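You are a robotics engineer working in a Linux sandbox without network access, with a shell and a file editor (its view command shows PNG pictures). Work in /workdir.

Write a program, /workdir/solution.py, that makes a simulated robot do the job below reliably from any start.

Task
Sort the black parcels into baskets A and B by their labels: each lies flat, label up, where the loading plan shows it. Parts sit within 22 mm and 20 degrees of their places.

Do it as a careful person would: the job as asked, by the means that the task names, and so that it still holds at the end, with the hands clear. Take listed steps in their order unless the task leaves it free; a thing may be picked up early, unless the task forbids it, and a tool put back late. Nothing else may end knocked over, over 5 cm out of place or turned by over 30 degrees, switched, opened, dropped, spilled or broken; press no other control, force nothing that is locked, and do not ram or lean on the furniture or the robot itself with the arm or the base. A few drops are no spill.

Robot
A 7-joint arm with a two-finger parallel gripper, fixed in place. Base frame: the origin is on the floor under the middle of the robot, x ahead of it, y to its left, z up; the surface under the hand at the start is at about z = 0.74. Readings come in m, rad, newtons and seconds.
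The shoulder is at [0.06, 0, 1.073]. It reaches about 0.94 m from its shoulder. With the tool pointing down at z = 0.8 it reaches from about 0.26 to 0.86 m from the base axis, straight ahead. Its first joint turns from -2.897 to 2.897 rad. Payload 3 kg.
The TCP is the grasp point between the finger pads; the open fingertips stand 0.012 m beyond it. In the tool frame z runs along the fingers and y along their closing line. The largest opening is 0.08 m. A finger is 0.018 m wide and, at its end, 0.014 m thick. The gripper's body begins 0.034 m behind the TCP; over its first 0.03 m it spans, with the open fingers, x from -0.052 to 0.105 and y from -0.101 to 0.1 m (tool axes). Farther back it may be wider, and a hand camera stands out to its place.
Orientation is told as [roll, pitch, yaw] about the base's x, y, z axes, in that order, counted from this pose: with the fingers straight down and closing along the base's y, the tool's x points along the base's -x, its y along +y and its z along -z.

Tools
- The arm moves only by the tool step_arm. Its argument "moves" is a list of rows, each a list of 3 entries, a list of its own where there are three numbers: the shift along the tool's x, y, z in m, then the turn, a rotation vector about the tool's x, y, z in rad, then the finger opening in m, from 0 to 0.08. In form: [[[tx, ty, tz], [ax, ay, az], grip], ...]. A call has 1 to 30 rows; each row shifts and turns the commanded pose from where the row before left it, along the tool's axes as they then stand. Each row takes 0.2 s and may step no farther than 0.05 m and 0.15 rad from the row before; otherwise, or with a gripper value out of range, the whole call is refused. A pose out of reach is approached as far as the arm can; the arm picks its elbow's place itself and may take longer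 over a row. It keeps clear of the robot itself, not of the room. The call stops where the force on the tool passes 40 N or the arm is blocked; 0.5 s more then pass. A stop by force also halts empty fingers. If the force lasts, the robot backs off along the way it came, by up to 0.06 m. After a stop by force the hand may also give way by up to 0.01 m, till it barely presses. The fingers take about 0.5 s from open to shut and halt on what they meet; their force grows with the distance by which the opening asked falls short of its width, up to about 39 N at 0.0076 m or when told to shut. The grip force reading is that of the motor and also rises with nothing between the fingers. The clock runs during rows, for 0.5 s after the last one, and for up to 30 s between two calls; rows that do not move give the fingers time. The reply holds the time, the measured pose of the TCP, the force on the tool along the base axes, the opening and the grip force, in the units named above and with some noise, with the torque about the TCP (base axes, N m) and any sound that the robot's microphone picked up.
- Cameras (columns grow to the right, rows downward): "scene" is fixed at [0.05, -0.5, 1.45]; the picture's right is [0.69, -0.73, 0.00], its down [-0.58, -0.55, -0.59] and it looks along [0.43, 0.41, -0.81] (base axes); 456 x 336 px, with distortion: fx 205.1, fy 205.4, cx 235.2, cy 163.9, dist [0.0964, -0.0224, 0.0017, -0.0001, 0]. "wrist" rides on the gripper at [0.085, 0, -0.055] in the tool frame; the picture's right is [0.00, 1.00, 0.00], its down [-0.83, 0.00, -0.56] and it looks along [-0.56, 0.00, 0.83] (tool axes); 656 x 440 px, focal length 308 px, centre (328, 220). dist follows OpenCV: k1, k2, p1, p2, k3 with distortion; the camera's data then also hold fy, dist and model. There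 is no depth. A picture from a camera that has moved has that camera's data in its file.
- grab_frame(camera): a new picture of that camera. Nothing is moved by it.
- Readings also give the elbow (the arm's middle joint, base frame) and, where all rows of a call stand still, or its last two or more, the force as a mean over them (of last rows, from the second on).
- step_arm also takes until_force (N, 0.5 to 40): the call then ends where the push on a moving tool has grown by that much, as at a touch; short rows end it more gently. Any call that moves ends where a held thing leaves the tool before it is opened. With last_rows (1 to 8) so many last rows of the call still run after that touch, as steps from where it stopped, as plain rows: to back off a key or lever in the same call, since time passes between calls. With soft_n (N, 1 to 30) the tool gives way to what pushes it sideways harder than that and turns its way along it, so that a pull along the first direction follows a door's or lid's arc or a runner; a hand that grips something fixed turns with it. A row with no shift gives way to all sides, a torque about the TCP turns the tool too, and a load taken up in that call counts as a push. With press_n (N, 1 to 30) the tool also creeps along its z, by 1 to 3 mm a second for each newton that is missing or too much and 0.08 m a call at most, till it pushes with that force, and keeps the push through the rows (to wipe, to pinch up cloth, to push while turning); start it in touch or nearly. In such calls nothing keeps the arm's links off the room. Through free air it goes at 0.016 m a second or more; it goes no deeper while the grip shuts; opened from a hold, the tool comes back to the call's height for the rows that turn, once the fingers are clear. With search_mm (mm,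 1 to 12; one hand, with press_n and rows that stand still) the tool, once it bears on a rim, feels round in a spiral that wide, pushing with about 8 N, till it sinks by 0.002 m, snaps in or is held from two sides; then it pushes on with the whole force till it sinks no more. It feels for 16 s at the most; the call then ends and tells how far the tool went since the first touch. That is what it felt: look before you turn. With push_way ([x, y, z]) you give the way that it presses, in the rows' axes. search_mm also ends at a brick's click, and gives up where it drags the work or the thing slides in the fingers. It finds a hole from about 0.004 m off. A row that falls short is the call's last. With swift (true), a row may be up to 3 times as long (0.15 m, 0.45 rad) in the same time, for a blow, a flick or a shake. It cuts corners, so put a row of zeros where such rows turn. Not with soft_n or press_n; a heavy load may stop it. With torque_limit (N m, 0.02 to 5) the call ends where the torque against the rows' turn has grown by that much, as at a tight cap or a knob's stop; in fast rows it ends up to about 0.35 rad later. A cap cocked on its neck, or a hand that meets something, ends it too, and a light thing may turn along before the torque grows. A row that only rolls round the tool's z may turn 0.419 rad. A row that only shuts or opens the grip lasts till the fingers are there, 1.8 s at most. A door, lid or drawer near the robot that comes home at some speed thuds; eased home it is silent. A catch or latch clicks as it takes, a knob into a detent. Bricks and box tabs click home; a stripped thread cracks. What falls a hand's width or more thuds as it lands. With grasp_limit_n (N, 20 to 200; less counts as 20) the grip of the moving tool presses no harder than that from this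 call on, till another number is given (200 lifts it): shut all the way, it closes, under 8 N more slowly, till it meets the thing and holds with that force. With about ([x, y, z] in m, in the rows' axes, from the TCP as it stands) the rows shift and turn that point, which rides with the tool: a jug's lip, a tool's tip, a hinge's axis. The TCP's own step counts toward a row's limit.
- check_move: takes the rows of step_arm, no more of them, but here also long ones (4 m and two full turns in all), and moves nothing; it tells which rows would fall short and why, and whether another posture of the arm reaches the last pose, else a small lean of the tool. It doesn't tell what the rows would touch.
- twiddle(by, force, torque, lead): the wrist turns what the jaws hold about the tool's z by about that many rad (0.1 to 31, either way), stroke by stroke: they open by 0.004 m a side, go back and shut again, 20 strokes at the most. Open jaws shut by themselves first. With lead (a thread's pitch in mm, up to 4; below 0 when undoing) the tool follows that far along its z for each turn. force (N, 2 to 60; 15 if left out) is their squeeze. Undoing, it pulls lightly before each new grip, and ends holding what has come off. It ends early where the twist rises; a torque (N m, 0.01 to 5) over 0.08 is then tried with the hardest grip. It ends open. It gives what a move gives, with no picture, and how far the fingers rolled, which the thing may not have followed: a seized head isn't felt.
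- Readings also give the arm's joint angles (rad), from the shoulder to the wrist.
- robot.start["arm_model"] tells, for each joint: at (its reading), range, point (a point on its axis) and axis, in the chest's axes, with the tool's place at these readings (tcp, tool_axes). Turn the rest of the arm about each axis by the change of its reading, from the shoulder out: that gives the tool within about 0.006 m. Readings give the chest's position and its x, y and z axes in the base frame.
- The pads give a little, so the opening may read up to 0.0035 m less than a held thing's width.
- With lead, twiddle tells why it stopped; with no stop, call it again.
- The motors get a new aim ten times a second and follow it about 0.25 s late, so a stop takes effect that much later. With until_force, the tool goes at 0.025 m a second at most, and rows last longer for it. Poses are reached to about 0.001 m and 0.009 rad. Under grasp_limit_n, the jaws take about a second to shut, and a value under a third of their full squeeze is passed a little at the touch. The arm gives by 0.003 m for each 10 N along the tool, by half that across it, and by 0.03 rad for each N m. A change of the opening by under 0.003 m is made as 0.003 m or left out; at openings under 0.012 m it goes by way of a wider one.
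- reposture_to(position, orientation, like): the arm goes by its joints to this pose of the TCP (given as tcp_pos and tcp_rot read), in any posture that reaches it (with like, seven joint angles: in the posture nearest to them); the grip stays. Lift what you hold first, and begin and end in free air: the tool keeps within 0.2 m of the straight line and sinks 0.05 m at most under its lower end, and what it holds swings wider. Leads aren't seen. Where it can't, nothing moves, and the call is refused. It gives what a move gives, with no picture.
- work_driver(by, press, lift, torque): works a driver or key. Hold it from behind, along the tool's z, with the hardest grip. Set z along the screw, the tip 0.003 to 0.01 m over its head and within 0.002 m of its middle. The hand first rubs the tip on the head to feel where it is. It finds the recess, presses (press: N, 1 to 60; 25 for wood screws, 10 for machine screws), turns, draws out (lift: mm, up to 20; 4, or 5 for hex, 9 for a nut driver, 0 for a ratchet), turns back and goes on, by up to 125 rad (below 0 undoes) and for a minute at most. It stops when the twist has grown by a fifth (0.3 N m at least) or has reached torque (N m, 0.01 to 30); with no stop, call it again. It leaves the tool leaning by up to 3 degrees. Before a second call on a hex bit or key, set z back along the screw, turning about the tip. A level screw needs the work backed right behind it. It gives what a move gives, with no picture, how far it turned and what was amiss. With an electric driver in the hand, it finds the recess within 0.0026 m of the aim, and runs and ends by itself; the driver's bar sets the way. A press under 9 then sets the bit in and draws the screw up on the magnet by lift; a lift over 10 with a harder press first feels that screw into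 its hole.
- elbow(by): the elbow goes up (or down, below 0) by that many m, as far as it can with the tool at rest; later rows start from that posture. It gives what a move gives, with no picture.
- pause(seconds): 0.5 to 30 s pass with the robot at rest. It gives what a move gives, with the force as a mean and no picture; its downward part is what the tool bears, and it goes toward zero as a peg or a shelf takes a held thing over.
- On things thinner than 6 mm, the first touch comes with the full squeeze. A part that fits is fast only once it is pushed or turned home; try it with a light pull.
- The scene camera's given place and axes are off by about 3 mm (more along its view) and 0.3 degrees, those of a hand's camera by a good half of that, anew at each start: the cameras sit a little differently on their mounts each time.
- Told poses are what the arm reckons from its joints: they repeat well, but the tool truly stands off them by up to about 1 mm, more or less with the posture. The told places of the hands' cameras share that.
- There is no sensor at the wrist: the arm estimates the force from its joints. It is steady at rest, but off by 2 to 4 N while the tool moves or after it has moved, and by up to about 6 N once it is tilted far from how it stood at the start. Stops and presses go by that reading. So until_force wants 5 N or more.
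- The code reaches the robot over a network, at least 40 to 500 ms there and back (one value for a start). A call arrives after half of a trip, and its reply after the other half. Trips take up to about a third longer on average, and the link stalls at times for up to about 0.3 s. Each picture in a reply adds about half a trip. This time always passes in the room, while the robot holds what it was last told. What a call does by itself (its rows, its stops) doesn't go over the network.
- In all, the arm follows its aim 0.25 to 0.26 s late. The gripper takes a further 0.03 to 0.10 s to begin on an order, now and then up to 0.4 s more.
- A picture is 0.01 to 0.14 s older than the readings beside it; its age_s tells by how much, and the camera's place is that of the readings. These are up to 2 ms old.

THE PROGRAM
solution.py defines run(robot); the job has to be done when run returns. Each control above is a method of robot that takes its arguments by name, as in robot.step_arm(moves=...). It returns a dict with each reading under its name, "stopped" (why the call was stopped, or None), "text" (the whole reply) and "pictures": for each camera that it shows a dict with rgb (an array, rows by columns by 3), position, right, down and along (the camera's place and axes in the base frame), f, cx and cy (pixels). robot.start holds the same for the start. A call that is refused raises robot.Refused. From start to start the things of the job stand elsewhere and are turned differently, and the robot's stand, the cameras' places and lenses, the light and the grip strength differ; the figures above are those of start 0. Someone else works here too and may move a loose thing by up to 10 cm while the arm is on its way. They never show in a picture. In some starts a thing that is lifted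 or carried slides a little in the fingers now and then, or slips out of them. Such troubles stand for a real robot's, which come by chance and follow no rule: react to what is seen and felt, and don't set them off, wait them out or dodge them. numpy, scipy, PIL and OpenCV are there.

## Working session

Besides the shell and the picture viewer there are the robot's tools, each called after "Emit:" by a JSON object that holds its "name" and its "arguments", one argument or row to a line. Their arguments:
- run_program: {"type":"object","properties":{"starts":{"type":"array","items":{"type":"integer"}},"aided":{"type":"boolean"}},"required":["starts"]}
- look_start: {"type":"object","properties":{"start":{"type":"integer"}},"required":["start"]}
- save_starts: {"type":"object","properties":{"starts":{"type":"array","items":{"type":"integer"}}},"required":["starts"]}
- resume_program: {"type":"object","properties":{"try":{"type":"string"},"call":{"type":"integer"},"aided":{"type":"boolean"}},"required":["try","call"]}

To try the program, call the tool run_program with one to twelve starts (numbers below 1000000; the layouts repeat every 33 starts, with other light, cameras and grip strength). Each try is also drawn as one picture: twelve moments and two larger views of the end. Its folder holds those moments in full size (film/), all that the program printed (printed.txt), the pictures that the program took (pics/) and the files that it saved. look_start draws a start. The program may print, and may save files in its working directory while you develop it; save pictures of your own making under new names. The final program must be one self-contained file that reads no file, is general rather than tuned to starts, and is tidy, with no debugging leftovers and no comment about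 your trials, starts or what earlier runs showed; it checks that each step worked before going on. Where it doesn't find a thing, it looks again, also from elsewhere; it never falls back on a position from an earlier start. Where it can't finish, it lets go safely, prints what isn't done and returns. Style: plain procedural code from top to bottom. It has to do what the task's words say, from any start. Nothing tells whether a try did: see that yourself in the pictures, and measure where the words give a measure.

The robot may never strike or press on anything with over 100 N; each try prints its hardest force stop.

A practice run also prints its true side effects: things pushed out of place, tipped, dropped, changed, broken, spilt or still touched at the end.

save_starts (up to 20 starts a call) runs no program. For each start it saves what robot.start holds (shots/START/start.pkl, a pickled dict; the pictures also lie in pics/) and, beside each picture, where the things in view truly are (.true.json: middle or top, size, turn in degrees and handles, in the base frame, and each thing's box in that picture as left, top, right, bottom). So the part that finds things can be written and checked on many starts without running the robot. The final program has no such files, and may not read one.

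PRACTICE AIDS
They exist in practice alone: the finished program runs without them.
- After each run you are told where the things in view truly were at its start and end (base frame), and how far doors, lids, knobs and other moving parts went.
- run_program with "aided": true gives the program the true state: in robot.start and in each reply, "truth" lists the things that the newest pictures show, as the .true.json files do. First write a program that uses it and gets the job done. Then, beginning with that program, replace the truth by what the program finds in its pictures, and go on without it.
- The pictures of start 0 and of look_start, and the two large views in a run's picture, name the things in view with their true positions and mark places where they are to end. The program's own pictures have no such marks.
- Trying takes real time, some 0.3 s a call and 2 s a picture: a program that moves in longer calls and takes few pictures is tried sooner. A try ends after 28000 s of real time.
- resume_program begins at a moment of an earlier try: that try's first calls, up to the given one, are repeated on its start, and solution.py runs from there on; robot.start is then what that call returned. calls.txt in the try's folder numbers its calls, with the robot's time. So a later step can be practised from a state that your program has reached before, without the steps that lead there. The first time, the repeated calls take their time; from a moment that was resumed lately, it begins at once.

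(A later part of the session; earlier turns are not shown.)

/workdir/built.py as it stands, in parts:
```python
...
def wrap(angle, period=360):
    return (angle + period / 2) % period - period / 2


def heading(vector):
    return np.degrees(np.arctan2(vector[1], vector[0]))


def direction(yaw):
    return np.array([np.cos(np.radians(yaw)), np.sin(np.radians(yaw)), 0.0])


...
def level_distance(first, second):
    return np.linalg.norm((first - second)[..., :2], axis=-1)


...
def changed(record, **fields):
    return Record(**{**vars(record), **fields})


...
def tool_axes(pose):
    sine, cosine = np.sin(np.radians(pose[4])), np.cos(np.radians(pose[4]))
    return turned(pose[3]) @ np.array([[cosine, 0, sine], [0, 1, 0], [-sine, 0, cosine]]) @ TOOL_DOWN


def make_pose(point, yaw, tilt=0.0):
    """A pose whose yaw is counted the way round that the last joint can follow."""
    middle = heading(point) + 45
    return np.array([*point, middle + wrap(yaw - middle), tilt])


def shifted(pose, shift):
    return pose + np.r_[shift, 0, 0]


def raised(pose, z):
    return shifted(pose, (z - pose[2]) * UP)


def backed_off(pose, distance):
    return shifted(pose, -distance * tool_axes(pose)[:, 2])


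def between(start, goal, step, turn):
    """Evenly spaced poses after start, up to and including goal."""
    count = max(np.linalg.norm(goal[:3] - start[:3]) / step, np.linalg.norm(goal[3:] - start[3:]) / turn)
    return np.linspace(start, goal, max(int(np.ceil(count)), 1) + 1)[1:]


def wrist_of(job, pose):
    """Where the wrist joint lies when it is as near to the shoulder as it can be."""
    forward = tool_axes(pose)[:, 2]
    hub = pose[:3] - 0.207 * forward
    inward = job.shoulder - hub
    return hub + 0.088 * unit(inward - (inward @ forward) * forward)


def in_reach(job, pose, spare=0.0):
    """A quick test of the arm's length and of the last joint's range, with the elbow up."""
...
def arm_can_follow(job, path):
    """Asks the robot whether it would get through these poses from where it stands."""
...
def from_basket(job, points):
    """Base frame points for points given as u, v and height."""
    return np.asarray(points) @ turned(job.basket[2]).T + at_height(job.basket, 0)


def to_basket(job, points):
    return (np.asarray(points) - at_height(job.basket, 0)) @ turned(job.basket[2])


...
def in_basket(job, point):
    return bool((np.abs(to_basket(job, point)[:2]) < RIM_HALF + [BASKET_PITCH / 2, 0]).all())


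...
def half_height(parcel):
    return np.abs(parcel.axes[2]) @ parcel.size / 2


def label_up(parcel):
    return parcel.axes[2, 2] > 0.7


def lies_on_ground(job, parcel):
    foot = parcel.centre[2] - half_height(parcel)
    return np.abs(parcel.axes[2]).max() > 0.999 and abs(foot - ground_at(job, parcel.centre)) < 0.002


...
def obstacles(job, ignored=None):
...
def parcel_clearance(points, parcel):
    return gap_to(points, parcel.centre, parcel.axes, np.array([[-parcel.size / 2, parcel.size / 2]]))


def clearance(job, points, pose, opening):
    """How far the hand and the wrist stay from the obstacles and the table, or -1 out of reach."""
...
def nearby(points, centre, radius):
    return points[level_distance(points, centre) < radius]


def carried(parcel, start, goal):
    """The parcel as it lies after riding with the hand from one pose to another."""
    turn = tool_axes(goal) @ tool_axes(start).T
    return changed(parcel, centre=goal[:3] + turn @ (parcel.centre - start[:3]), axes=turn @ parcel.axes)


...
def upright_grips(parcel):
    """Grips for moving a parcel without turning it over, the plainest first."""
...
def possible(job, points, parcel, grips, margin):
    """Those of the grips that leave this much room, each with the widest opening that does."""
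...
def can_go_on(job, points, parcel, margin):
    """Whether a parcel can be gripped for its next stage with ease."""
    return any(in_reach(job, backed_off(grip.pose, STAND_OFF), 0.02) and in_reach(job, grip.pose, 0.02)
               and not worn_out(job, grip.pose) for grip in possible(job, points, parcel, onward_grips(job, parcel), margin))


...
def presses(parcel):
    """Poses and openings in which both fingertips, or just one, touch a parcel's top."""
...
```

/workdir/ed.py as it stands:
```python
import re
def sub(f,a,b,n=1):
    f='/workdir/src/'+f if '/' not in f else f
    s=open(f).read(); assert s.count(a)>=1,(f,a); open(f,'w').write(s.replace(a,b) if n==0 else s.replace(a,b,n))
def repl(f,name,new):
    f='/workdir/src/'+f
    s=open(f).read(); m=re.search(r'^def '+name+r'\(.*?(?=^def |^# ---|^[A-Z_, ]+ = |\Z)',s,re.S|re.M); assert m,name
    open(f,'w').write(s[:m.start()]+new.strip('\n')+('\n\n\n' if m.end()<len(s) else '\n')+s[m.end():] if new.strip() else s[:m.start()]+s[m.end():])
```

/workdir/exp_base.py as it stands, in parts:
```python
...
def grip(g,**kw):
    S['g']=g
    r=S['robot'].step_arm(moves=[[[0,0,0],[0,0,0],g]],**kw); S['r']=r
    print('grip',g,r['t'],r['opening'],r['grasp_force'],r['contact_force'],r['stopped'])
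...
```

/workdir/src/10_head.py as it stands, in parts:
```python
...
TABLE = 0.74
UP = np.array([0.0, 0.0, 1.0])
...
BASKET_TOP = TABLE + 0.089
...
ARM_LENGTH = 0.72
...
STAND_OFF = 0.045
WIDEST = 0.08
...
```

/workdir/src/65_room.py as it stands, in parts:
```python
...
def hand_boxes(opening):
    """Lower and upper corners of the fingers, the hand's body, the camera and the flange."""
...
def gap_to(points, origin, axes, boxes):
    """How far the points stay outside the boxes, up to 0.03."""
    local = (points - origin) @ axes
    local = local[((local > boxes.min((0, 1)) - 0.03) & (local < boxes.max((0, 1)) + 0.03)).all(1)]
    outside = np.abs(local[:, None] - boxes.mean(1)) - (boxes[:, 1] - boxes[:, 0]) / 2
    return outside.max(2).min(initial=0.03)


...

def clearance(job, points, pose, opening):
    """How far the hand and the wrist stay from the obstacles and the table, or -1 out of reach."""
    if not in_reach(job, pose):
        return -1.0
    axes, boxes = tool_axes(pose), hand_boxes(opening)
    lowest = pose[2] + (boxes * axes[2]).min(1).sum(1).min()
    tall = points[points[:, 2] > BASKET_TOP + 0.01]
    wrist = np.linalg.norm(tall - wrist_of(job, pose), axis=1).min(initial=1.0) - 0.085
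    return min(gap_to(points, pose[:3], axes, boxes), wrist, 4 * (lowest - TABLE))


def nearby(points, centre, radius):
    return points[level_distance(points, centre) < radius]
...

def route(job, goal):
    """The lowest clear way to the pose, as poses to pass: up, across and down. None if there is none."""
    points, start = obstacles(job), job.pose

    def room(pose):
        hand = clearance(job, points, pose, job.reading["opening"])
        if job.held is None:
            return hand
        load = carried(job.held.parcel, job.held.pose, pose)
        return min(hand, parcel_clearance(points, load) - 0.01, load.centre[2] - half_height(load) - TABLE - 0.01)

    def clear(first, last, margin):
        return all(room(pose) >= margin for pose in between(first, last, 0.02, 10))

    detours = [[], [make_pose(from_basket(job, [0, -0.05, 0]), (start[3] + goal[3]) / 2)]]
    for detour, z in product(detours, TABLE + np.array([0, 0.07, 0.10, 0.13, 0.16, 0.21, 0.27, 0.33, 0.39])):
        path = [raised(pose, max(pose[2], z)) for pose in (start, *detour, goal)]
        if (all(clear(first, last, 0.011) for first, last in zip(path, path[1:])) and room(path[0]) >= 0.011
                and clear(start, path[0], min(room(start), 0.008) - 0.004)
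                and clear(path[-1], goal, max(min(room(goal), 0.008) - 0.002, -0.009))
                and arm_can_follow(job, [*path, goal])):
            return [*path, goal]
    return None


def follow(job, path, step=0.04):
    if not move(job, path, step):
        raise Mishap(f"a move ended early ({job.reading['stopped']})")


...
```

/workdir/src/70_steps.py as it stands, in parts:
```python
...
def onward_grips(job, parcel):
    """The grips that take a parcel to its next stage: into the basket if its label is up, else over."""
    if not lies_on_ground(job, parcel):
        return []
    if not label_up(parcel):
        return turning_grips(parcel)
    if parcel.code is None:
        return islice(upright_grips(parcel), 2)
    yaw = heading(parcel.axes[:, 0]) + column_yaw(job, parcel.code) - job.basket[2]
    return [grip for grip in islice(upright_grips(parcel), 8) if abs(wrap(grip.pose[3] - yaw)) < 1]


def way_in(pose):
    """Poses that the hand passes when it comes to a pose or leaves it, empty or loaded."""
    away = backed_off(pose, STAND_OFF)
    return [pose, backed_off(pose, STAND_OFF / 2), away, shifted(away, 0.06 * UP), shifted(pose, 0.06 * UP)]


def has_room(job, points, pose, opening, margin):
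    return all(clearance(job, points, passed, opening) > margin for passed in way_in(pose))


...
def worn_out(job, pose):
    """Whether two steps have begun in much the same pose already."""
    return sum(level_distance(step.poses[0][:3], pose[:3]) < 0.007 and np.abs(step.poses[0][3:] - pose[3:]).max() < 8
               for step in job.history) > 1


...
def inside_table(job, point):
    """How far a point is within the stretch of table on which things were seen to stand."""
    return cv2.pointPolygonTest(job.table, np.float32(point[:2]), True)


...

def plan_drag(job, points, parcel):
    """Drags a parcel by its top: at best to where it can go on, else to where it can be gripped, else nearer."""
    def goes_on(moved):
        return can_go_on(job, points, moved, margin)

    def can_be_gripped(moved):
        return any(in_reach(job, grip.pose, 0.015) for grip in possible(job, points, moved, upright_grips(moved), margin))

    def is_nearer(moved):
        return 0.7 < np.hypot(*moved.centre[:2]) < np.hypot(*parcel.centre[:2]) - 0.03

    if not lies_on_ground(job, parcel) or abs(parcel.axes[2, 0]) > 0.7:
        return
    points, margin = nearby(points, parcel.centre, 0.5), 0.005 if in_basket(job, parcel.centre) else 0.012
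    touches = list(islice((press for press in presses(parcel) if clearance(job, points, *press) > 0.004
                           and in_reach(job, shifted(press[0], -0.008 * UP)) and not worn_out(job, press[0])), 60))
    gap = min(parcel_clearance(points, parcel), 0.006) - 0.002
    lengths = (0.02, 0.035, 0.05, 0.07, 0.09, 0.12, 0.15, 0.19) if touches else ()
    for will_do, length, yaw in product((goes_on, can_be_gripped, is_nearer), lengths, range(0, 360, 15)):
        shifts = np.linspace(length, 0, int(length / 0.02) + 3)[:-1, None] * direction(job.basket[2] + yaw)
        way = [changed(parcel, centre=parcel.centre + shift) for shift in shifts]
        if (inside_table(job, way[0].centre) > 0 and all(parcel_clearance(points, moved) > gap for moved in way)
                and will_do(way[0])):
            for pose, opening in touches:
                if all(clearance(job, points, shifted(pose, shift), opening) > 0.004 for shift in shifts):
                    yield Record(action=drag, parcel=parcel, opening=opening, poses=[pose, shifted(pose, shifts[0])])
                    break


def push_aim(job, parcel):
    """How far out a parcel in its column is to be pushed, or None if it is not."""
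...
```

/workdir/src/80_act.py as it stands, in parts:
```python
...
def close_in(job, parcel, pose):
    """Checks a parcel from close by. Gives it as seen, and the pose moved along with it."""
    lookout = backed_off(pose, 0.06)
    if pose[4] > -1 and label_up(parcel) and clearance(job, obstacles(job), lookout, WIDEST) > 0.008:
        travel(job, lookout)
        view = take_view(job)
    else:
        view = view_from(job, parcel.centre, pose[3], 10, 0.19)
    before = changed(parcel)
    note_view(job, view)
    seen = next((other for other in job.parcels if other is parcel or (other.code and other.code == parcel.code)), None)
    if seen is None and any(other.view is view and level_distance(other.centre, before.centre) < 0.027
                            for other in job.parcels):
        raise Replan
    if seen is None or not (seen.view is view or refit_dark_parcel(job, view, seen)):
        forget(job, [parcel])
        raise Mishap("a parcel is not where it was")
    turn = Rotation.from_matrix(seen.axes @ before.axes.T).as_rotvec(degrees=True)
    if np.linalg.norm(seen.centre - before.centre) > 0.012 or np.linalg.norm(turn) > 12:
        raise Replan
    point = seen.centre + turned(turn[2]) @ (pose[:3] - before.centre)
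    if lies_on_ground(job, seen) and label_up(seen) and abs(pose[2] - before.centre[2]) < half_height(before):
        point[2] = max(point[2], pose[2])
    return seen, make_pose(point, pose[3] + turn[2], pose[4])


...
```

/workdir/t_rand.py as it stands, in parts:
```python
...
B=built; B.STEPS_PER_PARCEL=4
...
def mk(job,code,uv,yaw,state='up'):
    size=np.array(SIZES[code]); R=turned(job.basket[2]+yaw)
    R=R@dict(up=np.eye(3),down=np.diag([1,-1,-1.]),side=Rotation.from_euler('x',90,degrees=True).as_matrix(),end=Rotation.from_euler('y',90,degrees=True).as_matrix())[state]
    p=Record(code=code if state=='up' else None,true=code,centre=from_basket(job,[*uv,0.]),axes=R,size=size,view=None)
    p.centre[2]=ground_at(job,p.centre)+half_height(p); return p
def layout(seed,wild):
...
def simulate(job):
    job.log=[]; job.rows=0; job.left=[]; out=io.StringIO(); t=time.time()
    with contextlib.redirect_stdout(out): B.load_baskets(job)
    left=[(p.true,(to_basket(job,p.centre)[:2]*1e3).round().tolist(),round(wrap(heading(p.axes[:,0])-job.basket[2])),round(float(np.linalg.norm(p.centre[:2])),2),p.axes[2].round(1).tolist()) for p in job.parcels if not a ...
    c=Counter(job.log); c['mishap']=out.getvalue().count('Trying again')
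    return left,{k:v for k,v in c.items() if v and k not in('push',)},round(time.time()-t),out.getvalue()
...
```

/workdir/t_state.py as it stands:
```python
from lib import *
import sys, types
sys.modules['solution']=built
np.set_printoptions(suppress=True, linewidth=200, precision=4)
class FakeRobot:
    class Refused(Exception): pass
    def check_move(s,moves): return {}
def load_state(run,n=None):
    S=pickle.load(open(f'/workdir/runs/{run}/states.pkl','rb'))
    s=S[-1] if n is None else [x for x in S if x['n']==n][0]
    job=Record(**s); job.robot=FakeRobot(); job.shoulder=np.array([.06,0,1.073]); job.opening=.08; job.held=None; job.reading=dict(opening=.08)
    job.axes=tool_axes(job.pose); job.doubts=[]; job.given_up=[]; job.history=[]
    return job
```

```bash
cd /workdir && export OMP_NUM_THREADS=1; python3 - <<'EOF'
from t_rand import *
job=layout(18,False)
p=mk(job,'A6',[-.239,.228],39); job.parcels=[p]
pts=obstacles(job,p)
R=[(round(clearance(job,pts,*q),4),round(wrap(q[0][3]-job.basket[2])),q[0][4],q[1],in_reach(job,shifted(q[0],-.008*UP))) for q in presses(p)]
print([r for r in R if r[0]>.004])
for u in np.arange(-.45,-.2,.025):
    print(round(u,3),''.join('O' if can_go_on(job,pts,mk(job,'A6',[u,v],39),.012) else 'g' if any(in_reach(job, g.pose, 0.015) for g in possible(job,pts,mk(job,'A6',[u,v],39),upright_grips(mk(job,'A6',[u,v],39)),.012)) else '.' for v in np.arange(0,.3,.02)))
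EOF
```

```text
[(np.float64(0.0054), -105, np.float64(17.0), 0.0, np.True_), (np.float64(0.018), -90, np.float64(17.0), 0.08, np.True_), (np.float64(0.0066), -75, np.float64(17.0), 0.08, np.True_), (np.float64(0.0161), -90, np.float64(17.0), 0.08, np.True_), (np.float64(0.0113), -75, np.float64(17.0), 0.08, np.True_), (np.float64(0.0048), -90, np.float64(32.0), 0.08, np.True_), (np.float64(0.0115), -90, np.float64(17.0), 0.08, np.True_), (np.float64(0.0089), -75, np.float64(17.0), 0.08, np.True_), (np.float64(0.0209), 90, np.float64(-17.0), 0.08, np.True_), (np.float64(0.0098), 90, np.float64(-17.0), 0.08, np.True_), (np.float64(0.0087), 90, np.float64(-32.0), 0.08, np.True_), (np.float64(0.0115), 90, np.float64(-17.0), 0.08, np.True_)]
-0.45 OO.............
-0.425 OOO............
-0.4 OOOO...........
-0.375 OOOOO..........
-0.35 OOOOOO.........
-0.325 ggggggg........
-0.3 ggggggg........
-0.275 ...............
-0.25 ...............
-0.225 ...............
```

```bash
cd /workdir && export OMP_NUM_THREADS=1; python3 - <<'EOF'
from ed import *
F='70_steps.py'
repl(F,'plan_drag','''
def plan_drag(job, points, parcel):
    """Drags a parcel by its top: at best to where it can go on, else to where it can be gripped, else nearer."""
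    def goes_on(moved):
        return can_go_on(job, points, moved, margin)

    def can_be_gripped(moved):
        return any(in_reach(job, grip.pose, 0.015) for grip in possible(job, points, moved, upright_grips(moved), margin))

    def is_nearer(moved):
        return level_distance(moved.centre, goal.centre) < level_distance(parcel.centre, goal.centre) - 0.025

    if not lies_on_ground(job, parcel) or abs(parcel.axes[2, 0]) > 0.7:
        return
    points, margin = nearby(points, parcel.centre, 0.5), 0.005 if in_basket(job, parcel.centre) else 0.012
    touches = list(islice((press for press in presses(parcel) if clearance(job, points, *press) > 0.004
                           and in_reach(job, shifted(press[0], -0.008 * UP)) and not worn_out(job, press[0])), 60))
    ends = [changed(parcel, centre=parcel.centre + length * direction(job.basket[2] + yaw))
            for length, yaw in product((0.02, 0.035, 0.05, 0.07, 0.09, 0.12, 0.15, 0.19, 0.24), range(0, 360, 15))]
    gap = min(parcel_clearance(points, parcel), 0.006) - 0.002
    ends = [end for end in ends if touches and inside_table(job, end.centre) > 0 and parcel_clearance(points, end) > gap]
    goal = next(filter(goes_on, ends), parcel)
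    for will_do, end in product((goes_on, can_be_gripped, is_nearer), ends):
        shifts = np.linspace(end.centre - parcel.centre, 0, int(level_distance(end.centre, parcel.centre) / 0.02) + 3)
        if will_do(end) and all(parcel_clearance(points, changed(parcel, centre=parcel.centre + shift)) > gap for shift in shifts):
            for pose, opening in touches:
                if all(clearance(job, points, shifted(pose, shift), opening) > 0.004 for shift in shifts):
                    yield Record(action=drag, parcel=parcel, opening=opening, poses=[pose, shifted(pose, shifts[0])])
                    break
''')
EOF
python3 t_rand.py n 12 | grep -E "A6|\{" & python3 t_rand.py n 18 | grep -E "A6|\{" > v/1.txt; wait; cat v/1.txt; timeout 500 python3 t_rand.py w 100 124
```

```text
drag A6 [-328.  302.  754.] 58 r 0.92 | [(-356, 263, 784, -45, 45), (-380, 238, 784, -45, 45)]
drag A6 [-353.  278.  754.] 58 r 0.91 | [(-359, 256, 784, -75, 45), (-421, 24, 784, -75, 45)]
stow A6 [-415.   46.  754.] 58 r 0.76 | [(-415, 46, 756, 58, 0), (-75, -27, 759, 0, 0)]
 [] {'stow': 13, 'turn': 4, 'carry': 3, 'drag': 3} 33
drag A6 [-239.  263.  754.] 39 r 0.87 | [(-251, 249, 783, -90, 17), (-281, 232, 783, -90, 17)]
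drag A6 [-269.  245.  754.] 39 r 0.86 | [(-279, 233, 783, -45, 17), (-354, 103, 783, -45, 17)]
stow A6 [-344.  115.  754.] 39 r 0.78 | [(-344, 115, 756, 39, 0), (-75, -26, 759, 0, 0)]
 [] {'stow': 13, 'turn': 4, 'carry': 4, 'drag': 2} 31
100 start2 [] {'stow': 13, 'turn': 7, 'carry': 4, 'drag': 2} 30
101 start3 [] {'turn': 9, 'stow': 13, 'drag': 3, 'carry': 1} 32
102 start6 [] {'stow': 13, 'turn': 9, 'carry': 6, 'drag': 1} 36
103 start0 [] {'turn': 10, 'stow': 13, 'carry': 8, 'drag': 1} 37
104 start1 [] {'stow': 13, 'turn': 6, 'carry': 4} 25
105 start4 [] {'stow': 13, 'carry': 5, 'turn': 6, 'drag': 3} 36
106 start5 [('A7', [285.0, 249.0], -155, 0.83, [-1.0, 0.0, 0.0])] {'stow': 11, 'carry': 6, 'turn': 3, 'mishap': 1} 23
107 start7 [] {'stow': 13, 'turn': 9, 'carry': 6, 'drag': 3} 42
108 start10 [] {'turn': 11, 'stow': 13, 'carry': 5, 'drag': 1} 34
109 start2 [] {'turn': 5, 'stow': 13, 'carry': 10, 'drag': 2, 'mishap': 6} 34
110 start3 [] {'turn': 8, 'stow': 13, 'carry': 5, 'drag': 2} 38
112 start0 [] {'stow': 13, 'turn': 8, 'carry': 8, 'drag': 1} 30
111 start6 [] {'stow': 13, 'turn': 8, 'carry': 2, 'drag': 3} 39
113 start1 [] {'stow': 13, 'turn': 7, 'carry': 5, 'drag': 1} 26
114 start4 [] {'turn': 7, 'stow': 12, 'carry': 7, 'mishap': 1} 29
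116 start7 [] {'stow': 12, 'turn': 10, 'carry': 5, 'drag': 1, 'mishap': 1} 31
115 start5 [] {'turn': 9, 'stow': 13, 'carry': 9, 'drag': 1} 38
118 start2 [] {'stow': 13, 'turn': 4, 'carry': 4, 'drag': 2} 25
117 start10 [] {'stow': 13, 'turn': 6, 'carry': 6, 'drag': 3} 32
119 start3 [] {'turn': 3, 'stow': 13, 'carry': 1, 'drag': 2} 23
120 start6 [('B5', [-294.0, 53.0], -130, 0.69, [-1.0, 0.0, 0.0])] {'stow': 12, 'turn': 6, 'carry': 2, 'drag': 2} 29
121 start0 [] {'turn': 8, 'stow': 13, 'carry': 4, 'drag': 3} 30
122 start1 [] {'stow': 13, 'turn': 10, 'carry': 3, 'drag': 2} 37
123 start4 [] {'stow': 13, 'turn': 9, 'carry': 3, 'drag': 1} 30
failed 2 of 24
```

```bash
cd /workdir && export OMP_NUM_THREADS=1; (python3 t_rand.py w 106 | grep -B1 -A1 -E "Trying|A7"; python3 t_rand.py w 114 | grep -B1 -A1 Trying) > v/1.txt & (python3 t_rand.py w 109 | grep -B1 -A1 Trying;  python3 t_rand.py w 116 | grep -B1 -A1 Trying) > v/2.txt; wait; cat v/1.txt; echo; cat v/2.txt
```

```text
carry B5 [-269.  115.  756.] 178 r 0.65 | [(-269, 115, 759, 178, 35), (-450, -100, 759, -152, 35)]
Trying again: the hand has no clear way.
carry B2 [-304. -140.  754.] -129 r 0.43 | [(-304, -140, 756, 51, 0), (-375, -100, 756, 51, 0)]
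--
stow A5 [ 485. -122.  750.] -101 r 0.68 | [(485, -122, 756, 79, 0), (-170, -27, 759, -180, 0)]
 [('A7', [285.0, 249.0], -155, 0.83, [-1.0, 0.0, 0.0])] {'stow': 11, 'carry': 6, 'turn': 3, 'mishap': 1} 24
carry A7 [260.  66. 757.] 96 r 0.6 | [(270, 68, 759, 6, 35), (359, 196, 759, -24, 35)]
Trying again: the hand has no clear way.
stow A3 [425.  50. 753.] 91 r 0.66 | [(425, 50, 756, -89, 0), (-170, 26, 759, -180, 0)]

carry B2 [-329. -106.  754.] 160 r 0.47 | [(-333, -115, 759, -110, 35), (-453, -134, 759, -110, 35)]
Trying again: the hand has no clear way.
carry B2 [-329. -106.  754.] 160 r 0.47 | [(-333, -115, 759, -110, 35), (-453, -134, 759, -110, 35)]
Trying again: the hand has no clear way.
carry B2 [-329. -106.  754.] 160 r 0.47 | [(-329, -106, 759, -110, 48), (-450, -125, 759, -110, 48)]
Trying again: the hand has no clear way.
carry B2 [-329. -106.  754.] 160 r 0.47 | [(-329, -106, 759, -110, 48), (-450, -125, 759, -110, 48)]
Trying again: the hand has no clear way.
carry B2 [-329. -106.  754.] 160 r 0.47 | [(-333, -115, 759, -110, 48), (-453, -134, 759, -110, 48)]
Trying again: the hand has no clear way.
carry B2 [-329. -106.  754.] 160 r 0.47 | [(-333, -115, 759, -110, 48), (-453, -134, 759, -110, 48)]
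Trying again: the hand has no clear way.
drag A2 [-305.  -27.  756.] -141 r 0.52 | [(-305, -27, 784, 0, 0), (-375, -27, 784, 0, 0)]
turn B6 [ 325. -100.  780.] -114 r 0.54 | [(330, -105, 804, 131, -45), (324, -95, 759, 11, 45)]
Trying again: the hand has no clear way.
turn B4 [-449.   -3.  753.] -90 r 0.72 | [(-449, -24, 759, -90, 45), (-447, -95, 798, -120, -45)]
```

```bash
cd /workdir && export OMP_NUM_THREADS=1; cat > t_dbg.py <<'EOF'
from t_rand import *
old=B.travel
def travel(job,goal):
    try: old(job,goal)
    except Mishap:
        uv=lambda q:(*(to_basket(job,q[:3])*1e3).round().tolist(),round(q[3]-heading(q)),round(q[4]))
        print('FAIL in',sys._getframe(1).f_code.co_name,'from',uv(job.pose),'to',uv(goal),'held',job.held is not None,file=sys.stderr)
        pts=obstacles(job)
        for nm,q in (('start',job.pose),('goal',goal)):
            print(nm,[(round(clearance(job,pts,raised(q,q[2]+dz),job.reading['opening'])*1e3), job.held and round(1e3*parcel_clearance(pts,carried(job.held.parcel,job.held.pose,raised(q,q[2]+dz))))) for dz in np.arange(0,.2,.02)],file=sys.stderr)
        print('across',[round(clearance(job,pts,q,job.reading['opening'])*1e3) for q in between(raised(job.pose,.95),raised(goal,.95),.03,15)],file=sys.stderr)
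        os._exit(0)
B.travel=travel
simulate(layout(int(sys.argv[1]),True))
EOF
(python3 t_dbg.py 106; python3 t_dbg.py 114) > v/1.txt 2>&1 & (python3 t_dbg.py 109; python3 t_dbg.py 116) > v/2.txt 2>&1; wait; cat v/1.txt v/2.txt
```

```text
FAIL in put_down from (-269.0, 115.0, 759.0, 71, 35) to (-450.0, -100.0, 794.0, 75, 35) held True
start [(5, 13), (20, 10), (22, 4), (11, -6), (12, -6), (28, 11), (30, 30), (30, 30), (30, 30), (30, 30)]
goal [(15, 30), (25, 30), (30, 30), (30, 30), (30, 30), (30, 30), (30, 30), (30, 30), (30, 30), (30, 30)]
across [30, 30, 30, 30, 30, 30, 30, 30, 30, 30]
FAIL in put_down from (270.0, 68.0, 759.0, -64, 35) to (359.0, 196.0, 794.0, -91, 35) held True
start [(4, 11), (17, 8), (17, 1), (7, -6), (9, -6), (25, 11), (30, 30), (30, 30), (30, 30), (30, 30)]
goal [(30, 30), (30, 30), (30, 30), (30, 30), (30, 30), (30, 30), (30, 30), (30, 30), (30, 30), (30, 30)]
across [30, 30, 30, 30, 30, 30]
FAIL in close_in from (-169.0, 27.0, 834.0, 81, 0) to (-344.0, -148.0, 808.0, 124, 35) held False
start [(30, None), (30, None), (30, None), (30, None), (30, None), (30, None), (30, None), (30, None), (30, None), (30, None)]
goal [(30, None), (30, None), (30, None), (-1000, None), (-1000, None), (-1000, None), (-1000, None), (-1000, None), (30, None), (30, None)]
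across [30, 30, 30, 30, 30, 30, 30, 30, -1000]
FAIL in put_down from (330.0, -105.0, 804.0, 76, -45) to (324.0, -95.0, 794.0, -45, 45) held True
start [(30, 30), (30, 30), (30, 30), (30, 30), (30, 30), (30, 30), (30, 30), (30, 30), (30, 30), (30, 30)]
goal [(30, 16), (30, 13), (30, 13), (30, 13), (30, 26), (30, 30), (30, 30), (30, 30), (30, 30), (30, 30)]
across [30, 30, 30, 30, 30, 30, 30, 30, 30, 30]
```

```bash
cd /workdir && export OMP_NUM_THREADS=1; python3 - <<'EOF'
from ed import *
repl('65_room.py','clearance','''
def clearance(job, points, pose, opening):
    """How far the hand and the wrist stay from the obstacles and the table, or -1 beyond the arm's length."""
    wrist = wrist_of(job, pose)
    if np.linalg.norm(wrist - job.shoulder) > ARM_LENGTH - 0.007:
        return -1.0
    axes, boxes = tool_axes(pose), hand_boxes(opening)
    lowest = pose[2] + (boxes * axes[2]).min(1).sum(1).min()
    tall = points[points[:, 2] > BASKET_TOP + 0.01]
    return min(gap_to(points, pose[:3], axes, boxes), np.linalg.norm(tall - wrist, axis=1).min(initial=1.0) - 0.085,
               4 * (lowest - TABLE))
''')
repl('65_room.py','route','''
def route(job, goal):
    """The lowest clear way to the pose, as poses to pass: up, across and down. None if there is none."""
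    points, start = obstacles(job), job.pose

    def room(pose, swing=0.0):
        hand = clearance(job, points, pose, job.reading["opening"])
        if job.held is None:
            return hand
        load = carried(job.held.parcel, job.held.pose, pose)
        height = load.centre[2] - half_height(load) - TABLE if swing else 1.0
        return min(hand, parcel_clearance(points, load) - swing, height - swing)

    def clear(poses, margin, swing=0.0):
        return all(room(pose, swing) >= margin for first, last in zip(poses, poses[1:])
                   for pose in (first, *between(first, last, 0.02, 10)))

    exits = [[], [backed_off(start, STAND_OFF)]]
    detours = [[], [make_pose(from_basket(job, [0, -0.05, 0]), (start[3] + goal[3]) / 2)]]
    heights = TABLE + np.array([0, 0.07, 0.10, 0.13, 0.16, 0.21, 0.27, 0.33, 0.39])
    for way_out, detour, z in product(exits, detours, heights):
        across = [raised(pose, max(pose[2], z)) for pose in ([start, *way_out][-1], *detour, goal)]
        if (clear(across, 0.011, 0.01) and clear([start, *way_out, across[0]], min(room(start), 0.006) - 0.004)
                and clear([across[-1], goal], max(min(room(goal), 0.006) - 0.003, -0.002))
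                and arm_can_follow(job, [*way_out, *across, goal])):
            return [*way_out, *across, goal]
    return None
''')
F='70_steps.py'
sub(F,'return all(clearance(job, points, passed, opening) > margin for passed in way_in(pose))','return all(in_reach(job, passed) and clearance(job, points, passed, opening) > margin for passed in way_in(pose))')
sub(F,'''    if not lies_on_ground(job, parcel) or abs(parcel.axes[2, 0]) > 0.7:
        return
''','''    if not lies_on_ground(job, parcel):
        return
''')
sub('80_act.py','''    lookout = backed_off(pose, 0.06)
    if pose[4] > -1 and label_up(parcel) and clearance(job, obstacles(job), lookout, WIDEST) > 0.008:
        travel(job, lookout)
''','''    lookout = backed_off(pose, 0.06)
    in_sight = pose[4] > -1 and label_up(parcel) and clearance(job, obstacles(job), lookout, WIDEST) > 0.008
    path = route(job, lookout) if in_sight else None
    if path is not None:
        follow(job, path)
''')
EOF
timeout 570 python3 t_rand.py w 106 136 | grep -vE "^[0-9]+ start[0-9]+ \[\] \{[^m]*\} [0-9]+$"
```

```text
107 start7 [] {'stow': 12, 'turn': 9, 'carry': 6, 'drag': 3, 'mishap': 1} 40
109 start2 [] {'turn': 5, 'stow': 13, 'carry': 10, 'drag': 2, 'mishap': 6} 33
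135 start10 [] {'stow': 13, 'turn': 9, 'carry': 6, 'drag': 8, 'mishap': 6} 60
failed 0 of 30
```

```bash
cd /workdir && export OMP_NUM_THREADS=1; (python3 t_dbg.py 107; python3 t_rand.py w 109 | grep -B1 Trying | head -4) > v/1.txt 2>&1 & (python3 t_dbg.py 135;  python3 t_rand.py w 135 | grep -B1 Trying | head -4) > v/2.txt 2>&1; wait; cat v/1.txt v/2.txt
```

```text
carry B2 [-329. -106.  754.] 160 r 0.47 | [(-333, -115, 759, -110, 35), (-453, -134, 759, -110, 35)]
Trying again: a move ended early (reach).
carry B2 [-329. -106.  754.] 160 r 0.47 | [(-333, -115, 759, -110, 35), (-453, -134, 759, -110, 35)]
Trying again: a move ended early (reach).
drag A6 [-328.  280.  754.] 42 r 0.92 | [(-355, 241, 784, -45, 45), (-418, 9, 784, -45, 45)]
Trying again: a move ended early (reach).
drag A6 [-328.  280.  754.] 42 r 0.92 | [(-355, 241, 784, -45, 45), (-418, 9, 784, -45, 45)]
Trying again: a move ended early (reach).
```

```bash
cd /workdir && cat t_dark.py util.py | head -70; ls data; for r in 012_start1 012_start4 012_start7; do echo $r; grep -E "left the tool|Trying|blob" runs/$r/printed.txt | cut -c1-175 | head -14; done
```

```text
from t_p import *
for f in RUNS:
    job,V,T=load_run(f)
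    v=V[1]; ring=from_basket(job,[[u,w,TABLE] for u in (-.35,-.3,.3,.35) for w in np.arange(-.12,.13,.02)]); print(f,'table',np.median(sample(v.bright,project(v,ring))).round(),'green',np.median(v.bright[basket_green(v)>0]).round())
    for c in ('A3','B4'):
        t=T[c]
        for v in V:
            if v.tag!='side': continue
            R=turned(t['yaw']); h=np.array(SIZES[c])/2
            m=silhouette(v,t['centre']+box_corners(-h+.002,h-.002)@R.T); o=silhouette(v,t['centre']+box_corners(-h-.005,h+.005)@R.T)-silhouette(v,t['centre']+box_corners(-h-.002,h+.002)@R.T)
            if m.sum()>300 and not (m&v.blocked).any(): print('  ',c,'in',np.percentile(v.bright[m>0],[10,50,90,98]).round(),'hue',np.percentile(v.hue[m>0],[50,98]).round(2),'around',np.percentile(v.bright[o>0],[2,10,50]).round(),'view',np.median(v.bright[v.hue<.07]).round())
import json,cv2,numpy as np
def load(path):
    c=json.load(open(path.replace('.png','.json')))
    for k in ('position','right','down','along'): c[k]=np.array(c[k],float)
    c['rgb']=cv2.imread(path)[:,:,::-1].copy()
    return c
def proj(c,P):
    d=np.asarray(P,float)-c['position']
    x=d@c['right']/(d@c['along']);y=d@c['down']/(d@c['along'])
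    if 'dist' in c:
        k1,k2,p1,p2,k3=c['dist'];r=x*x+y*y;s=1+k1*r+k2*r*r+k3*r**3
        x,y=x*s+2*p1*x*y+p2*(r+2*x*x),y*s+p1*(r+2*y*y)+2*p2*x*y
    return np.stack([c['cx']+c['f']*x,c['cy']+c.get('fy',c['f'])*y],-1)
def ray(c,uv):
    uv=np.asarray(uv,float)
    return ((uv[...,0:1]-c['cx'])/c['f'])*c['right']+((uv[...,1:2]-c['cy'])/c['f'])*c['down']+c['along']
def rect(c,o,ex,ey,w,h,res):
    X,Y=np.meshgrid((np.arange(int(w/res))+.5)*res-w/2,(np.arange(int(h/res))+.5)*res-h/2)
    uv=proj(c,np.array(o)+X[...,None]*np.array(ex)+Y[...,None]*np.array(ey)).astype(np.float32)-0.5
    return cv2.remap(c['rgb'],uv[...,0],uv[...,1],cv2.INTER_CUBIC)
012_start1
blob [ 0.049   0.7126 27.6739  0.0729  0.0353  0.0266] 0.0014 (0, 1, 2) 3 [0.6, np.float32(0.53)]
blob [ 0.6793  0.2126 69.6974  0.0352  0.0663  0.0264] 0.0012 (1, 0, 2) 4 [0.6, np.float32(1.51)]
blob [ 0.5983  0.1739 32.4815  0.065   0.0361  0.0254] 0.0009 (0, 1, 2) 3 [0.6, np.float32(0.31)]
   #220 stopped: stopped in row 4: the held thing left the tool; the commanded pose is now the measured one [0.254, 0.7043, 0.8091] [2.5, 2.3, 1.0]
Trying again: a move ended early (stopped in row 4: the held thing left the tool; the commanded pose is now the measured one).
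   #244 stopped: stopped in row 5: the held thing left the tool; the commanded pose is now the measured one [0.2564, 0.7017, 0.8097] [2.0, 0.6, 1.2]
Trying again: a move ended early (stopped in row 5: the held thing left the tool; the commanded pose is now the measured one).
   #396 stopped: stopped in row 16: the held thing left the tool; the commanded pose is now the measured one [0.3669, 0.3655, 0.8759] [-0.5, 1.1, 0.8]
Trying again: a move ended early (stopped in row 16: the held thing left the tool; the commanded pose is now the measured one).
blob [ 0.2627  0.4826 -1.9452  0.0378  0.0687  0.0271] 0.0008 (1, 0, 2) 2 [0.6, np.float32(0.75)]
Trying again: there is no room in the basket for the parcel as it is held.
blob [ 0.5986  0.173  33.0929  0.0644  0.0366  0.0253] 0.001 (0, 1, 2) 2 [0.6, np.float32(0.34)]
blob [ 0.9151 -0.2005 38.9244  0.0772  0.0261  0.0384] 0.0013 (0, 2, 1) 2 [0.6, np.float32(0.42)]
   #620 stopped: stopped in row 12: the held thing left the tool; the commanded pose is now the measured one [0.1437, 0.5713, 0.8715] [0.1, 0.9, 2.3]
012_start4
blob [-0.0215  0.7254 47.4234  0.0737  0.0343  0.0231] 0.0018 (0, 1, 2) 3 [0.6, np.float32(0.44)]
blob [-0.0215  0.7254 47.4234  0.0737  0.0343  0.0231] 0.0018 (0, 1, 2) 3 [0.6, np.float32(0.44)]
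   #54 stopped: stopped in row 4: the held thing left the tool; the commanded pose is now the measured one [0.6887, 0.2507, 0.8694] [-1.2, 1.2, -1.0]
Trying again: a move ended early (stopped in row 4: the held thing left the tool; the commanded pose is now the measured one).
   #133 stopped: stopped in row 15: the held thing left the tool; the commanded pose is now the measured one [0.2969, 0.4206, 0.8751] [-0.5, 0.8, -2.3]
Trying again: a move ended early (stopped in row 15: the held thing left the tool; the commanded pose is now the measured one).
blob [ 0.5701  0.149  14.4337  0.0647  0.0388  0.026 ] 0.0011 (0, 1, 2) 3 [0.6, np.float32(0.36)]
   #308 stopped: stopped in row 4: the held thing left the tool; the commanded pose is now the measured one [0.6413, 0.2087, 0.8701] [0.0, -0.7, -2.1]
Trying again: a move ended early (stopped in row 4: the held thing left the tool; the commanded pose is now the measured one).
   #410 stopped: stopped in row 8: the held thing left the tool; the commanded pose is now the measured one [0.0867, 0.7208, 0.8392] [0.2, 0.6, -1.9]
Trying again: a move ended early (stopped in row 8: the held thing left the tool; the commanded pose is now the measured one).
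blob [ 0.1231  0.7866 68.767   0.028   0.0776  0.0363] 0.0008 (2, 0, 1) 3 [0.6, np.float32(0.37)]
blob [-0.0214  0.7247 51.607   0.0738  0.0356  0.0273] 0.0007 (0, 1, 2) 3 [0.6, np.float32(0.31)]
blob [ 0.1232  0.7866 67.2505  0.0287  0.0772  0.0361] 0.0007 (2, 0, 1) 3 [0.6, np.float32(0.34)]
012_start7
blob [ 0.0731  0.6936 38.9445  0.073   0.0364  0.0268] 0.0015 (0, 1, 2) 2 [0.6, np.float32(0.38)]
blob [ 0.5997  0.2202 40.6559  0.0653  0.0364  0.0249] 0.0007 (0, 1, 2) 3 [0.6, np.float32(0.26)]
   #147 stopped: stopped in row 5: the held thing left the tool; the commanded pose is now the measured one [0.6787, 0.0212, 0.8701] [-0.6, -0.2, -0.1]
Trying again: a move ended early (stopped in row 5: the held thing left the tool; the commanded pose is now the measured one).
   #316 stopped: stopped in row 4: the held thing left the tool; the commanded pose is now the measured one [0.0595, 0.5522, 0.8095] [0.6, 0.8, 0.8]
Trying again: a move ended early (stopped in row 4: the held thing left the tool; the commanded pose is now the measured one).
blob [ 0.0726  0.6917 39.2919  0.072   0.0365  0.0272] 0.0012 (0, 1, 2) 3 [0.6, np.float32(0.64)]
   #636 stopped: stopped in row 5: the held thing left the tool; the commanded pose is now the measured one [0.5205, 0.0881, 0.8698] [-0.1, -1.1, 1.1]
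Trying again: a move ended early (stopped in row 5: the held thing left the tool; the commanded pose is now the measured one).
blob [ 0.5979  0.2191 40.6929  0.0649  0.0367  0.0266] 0.0009 (0, 1, 2) 3 [0.6, np.float32(0.42)]
```

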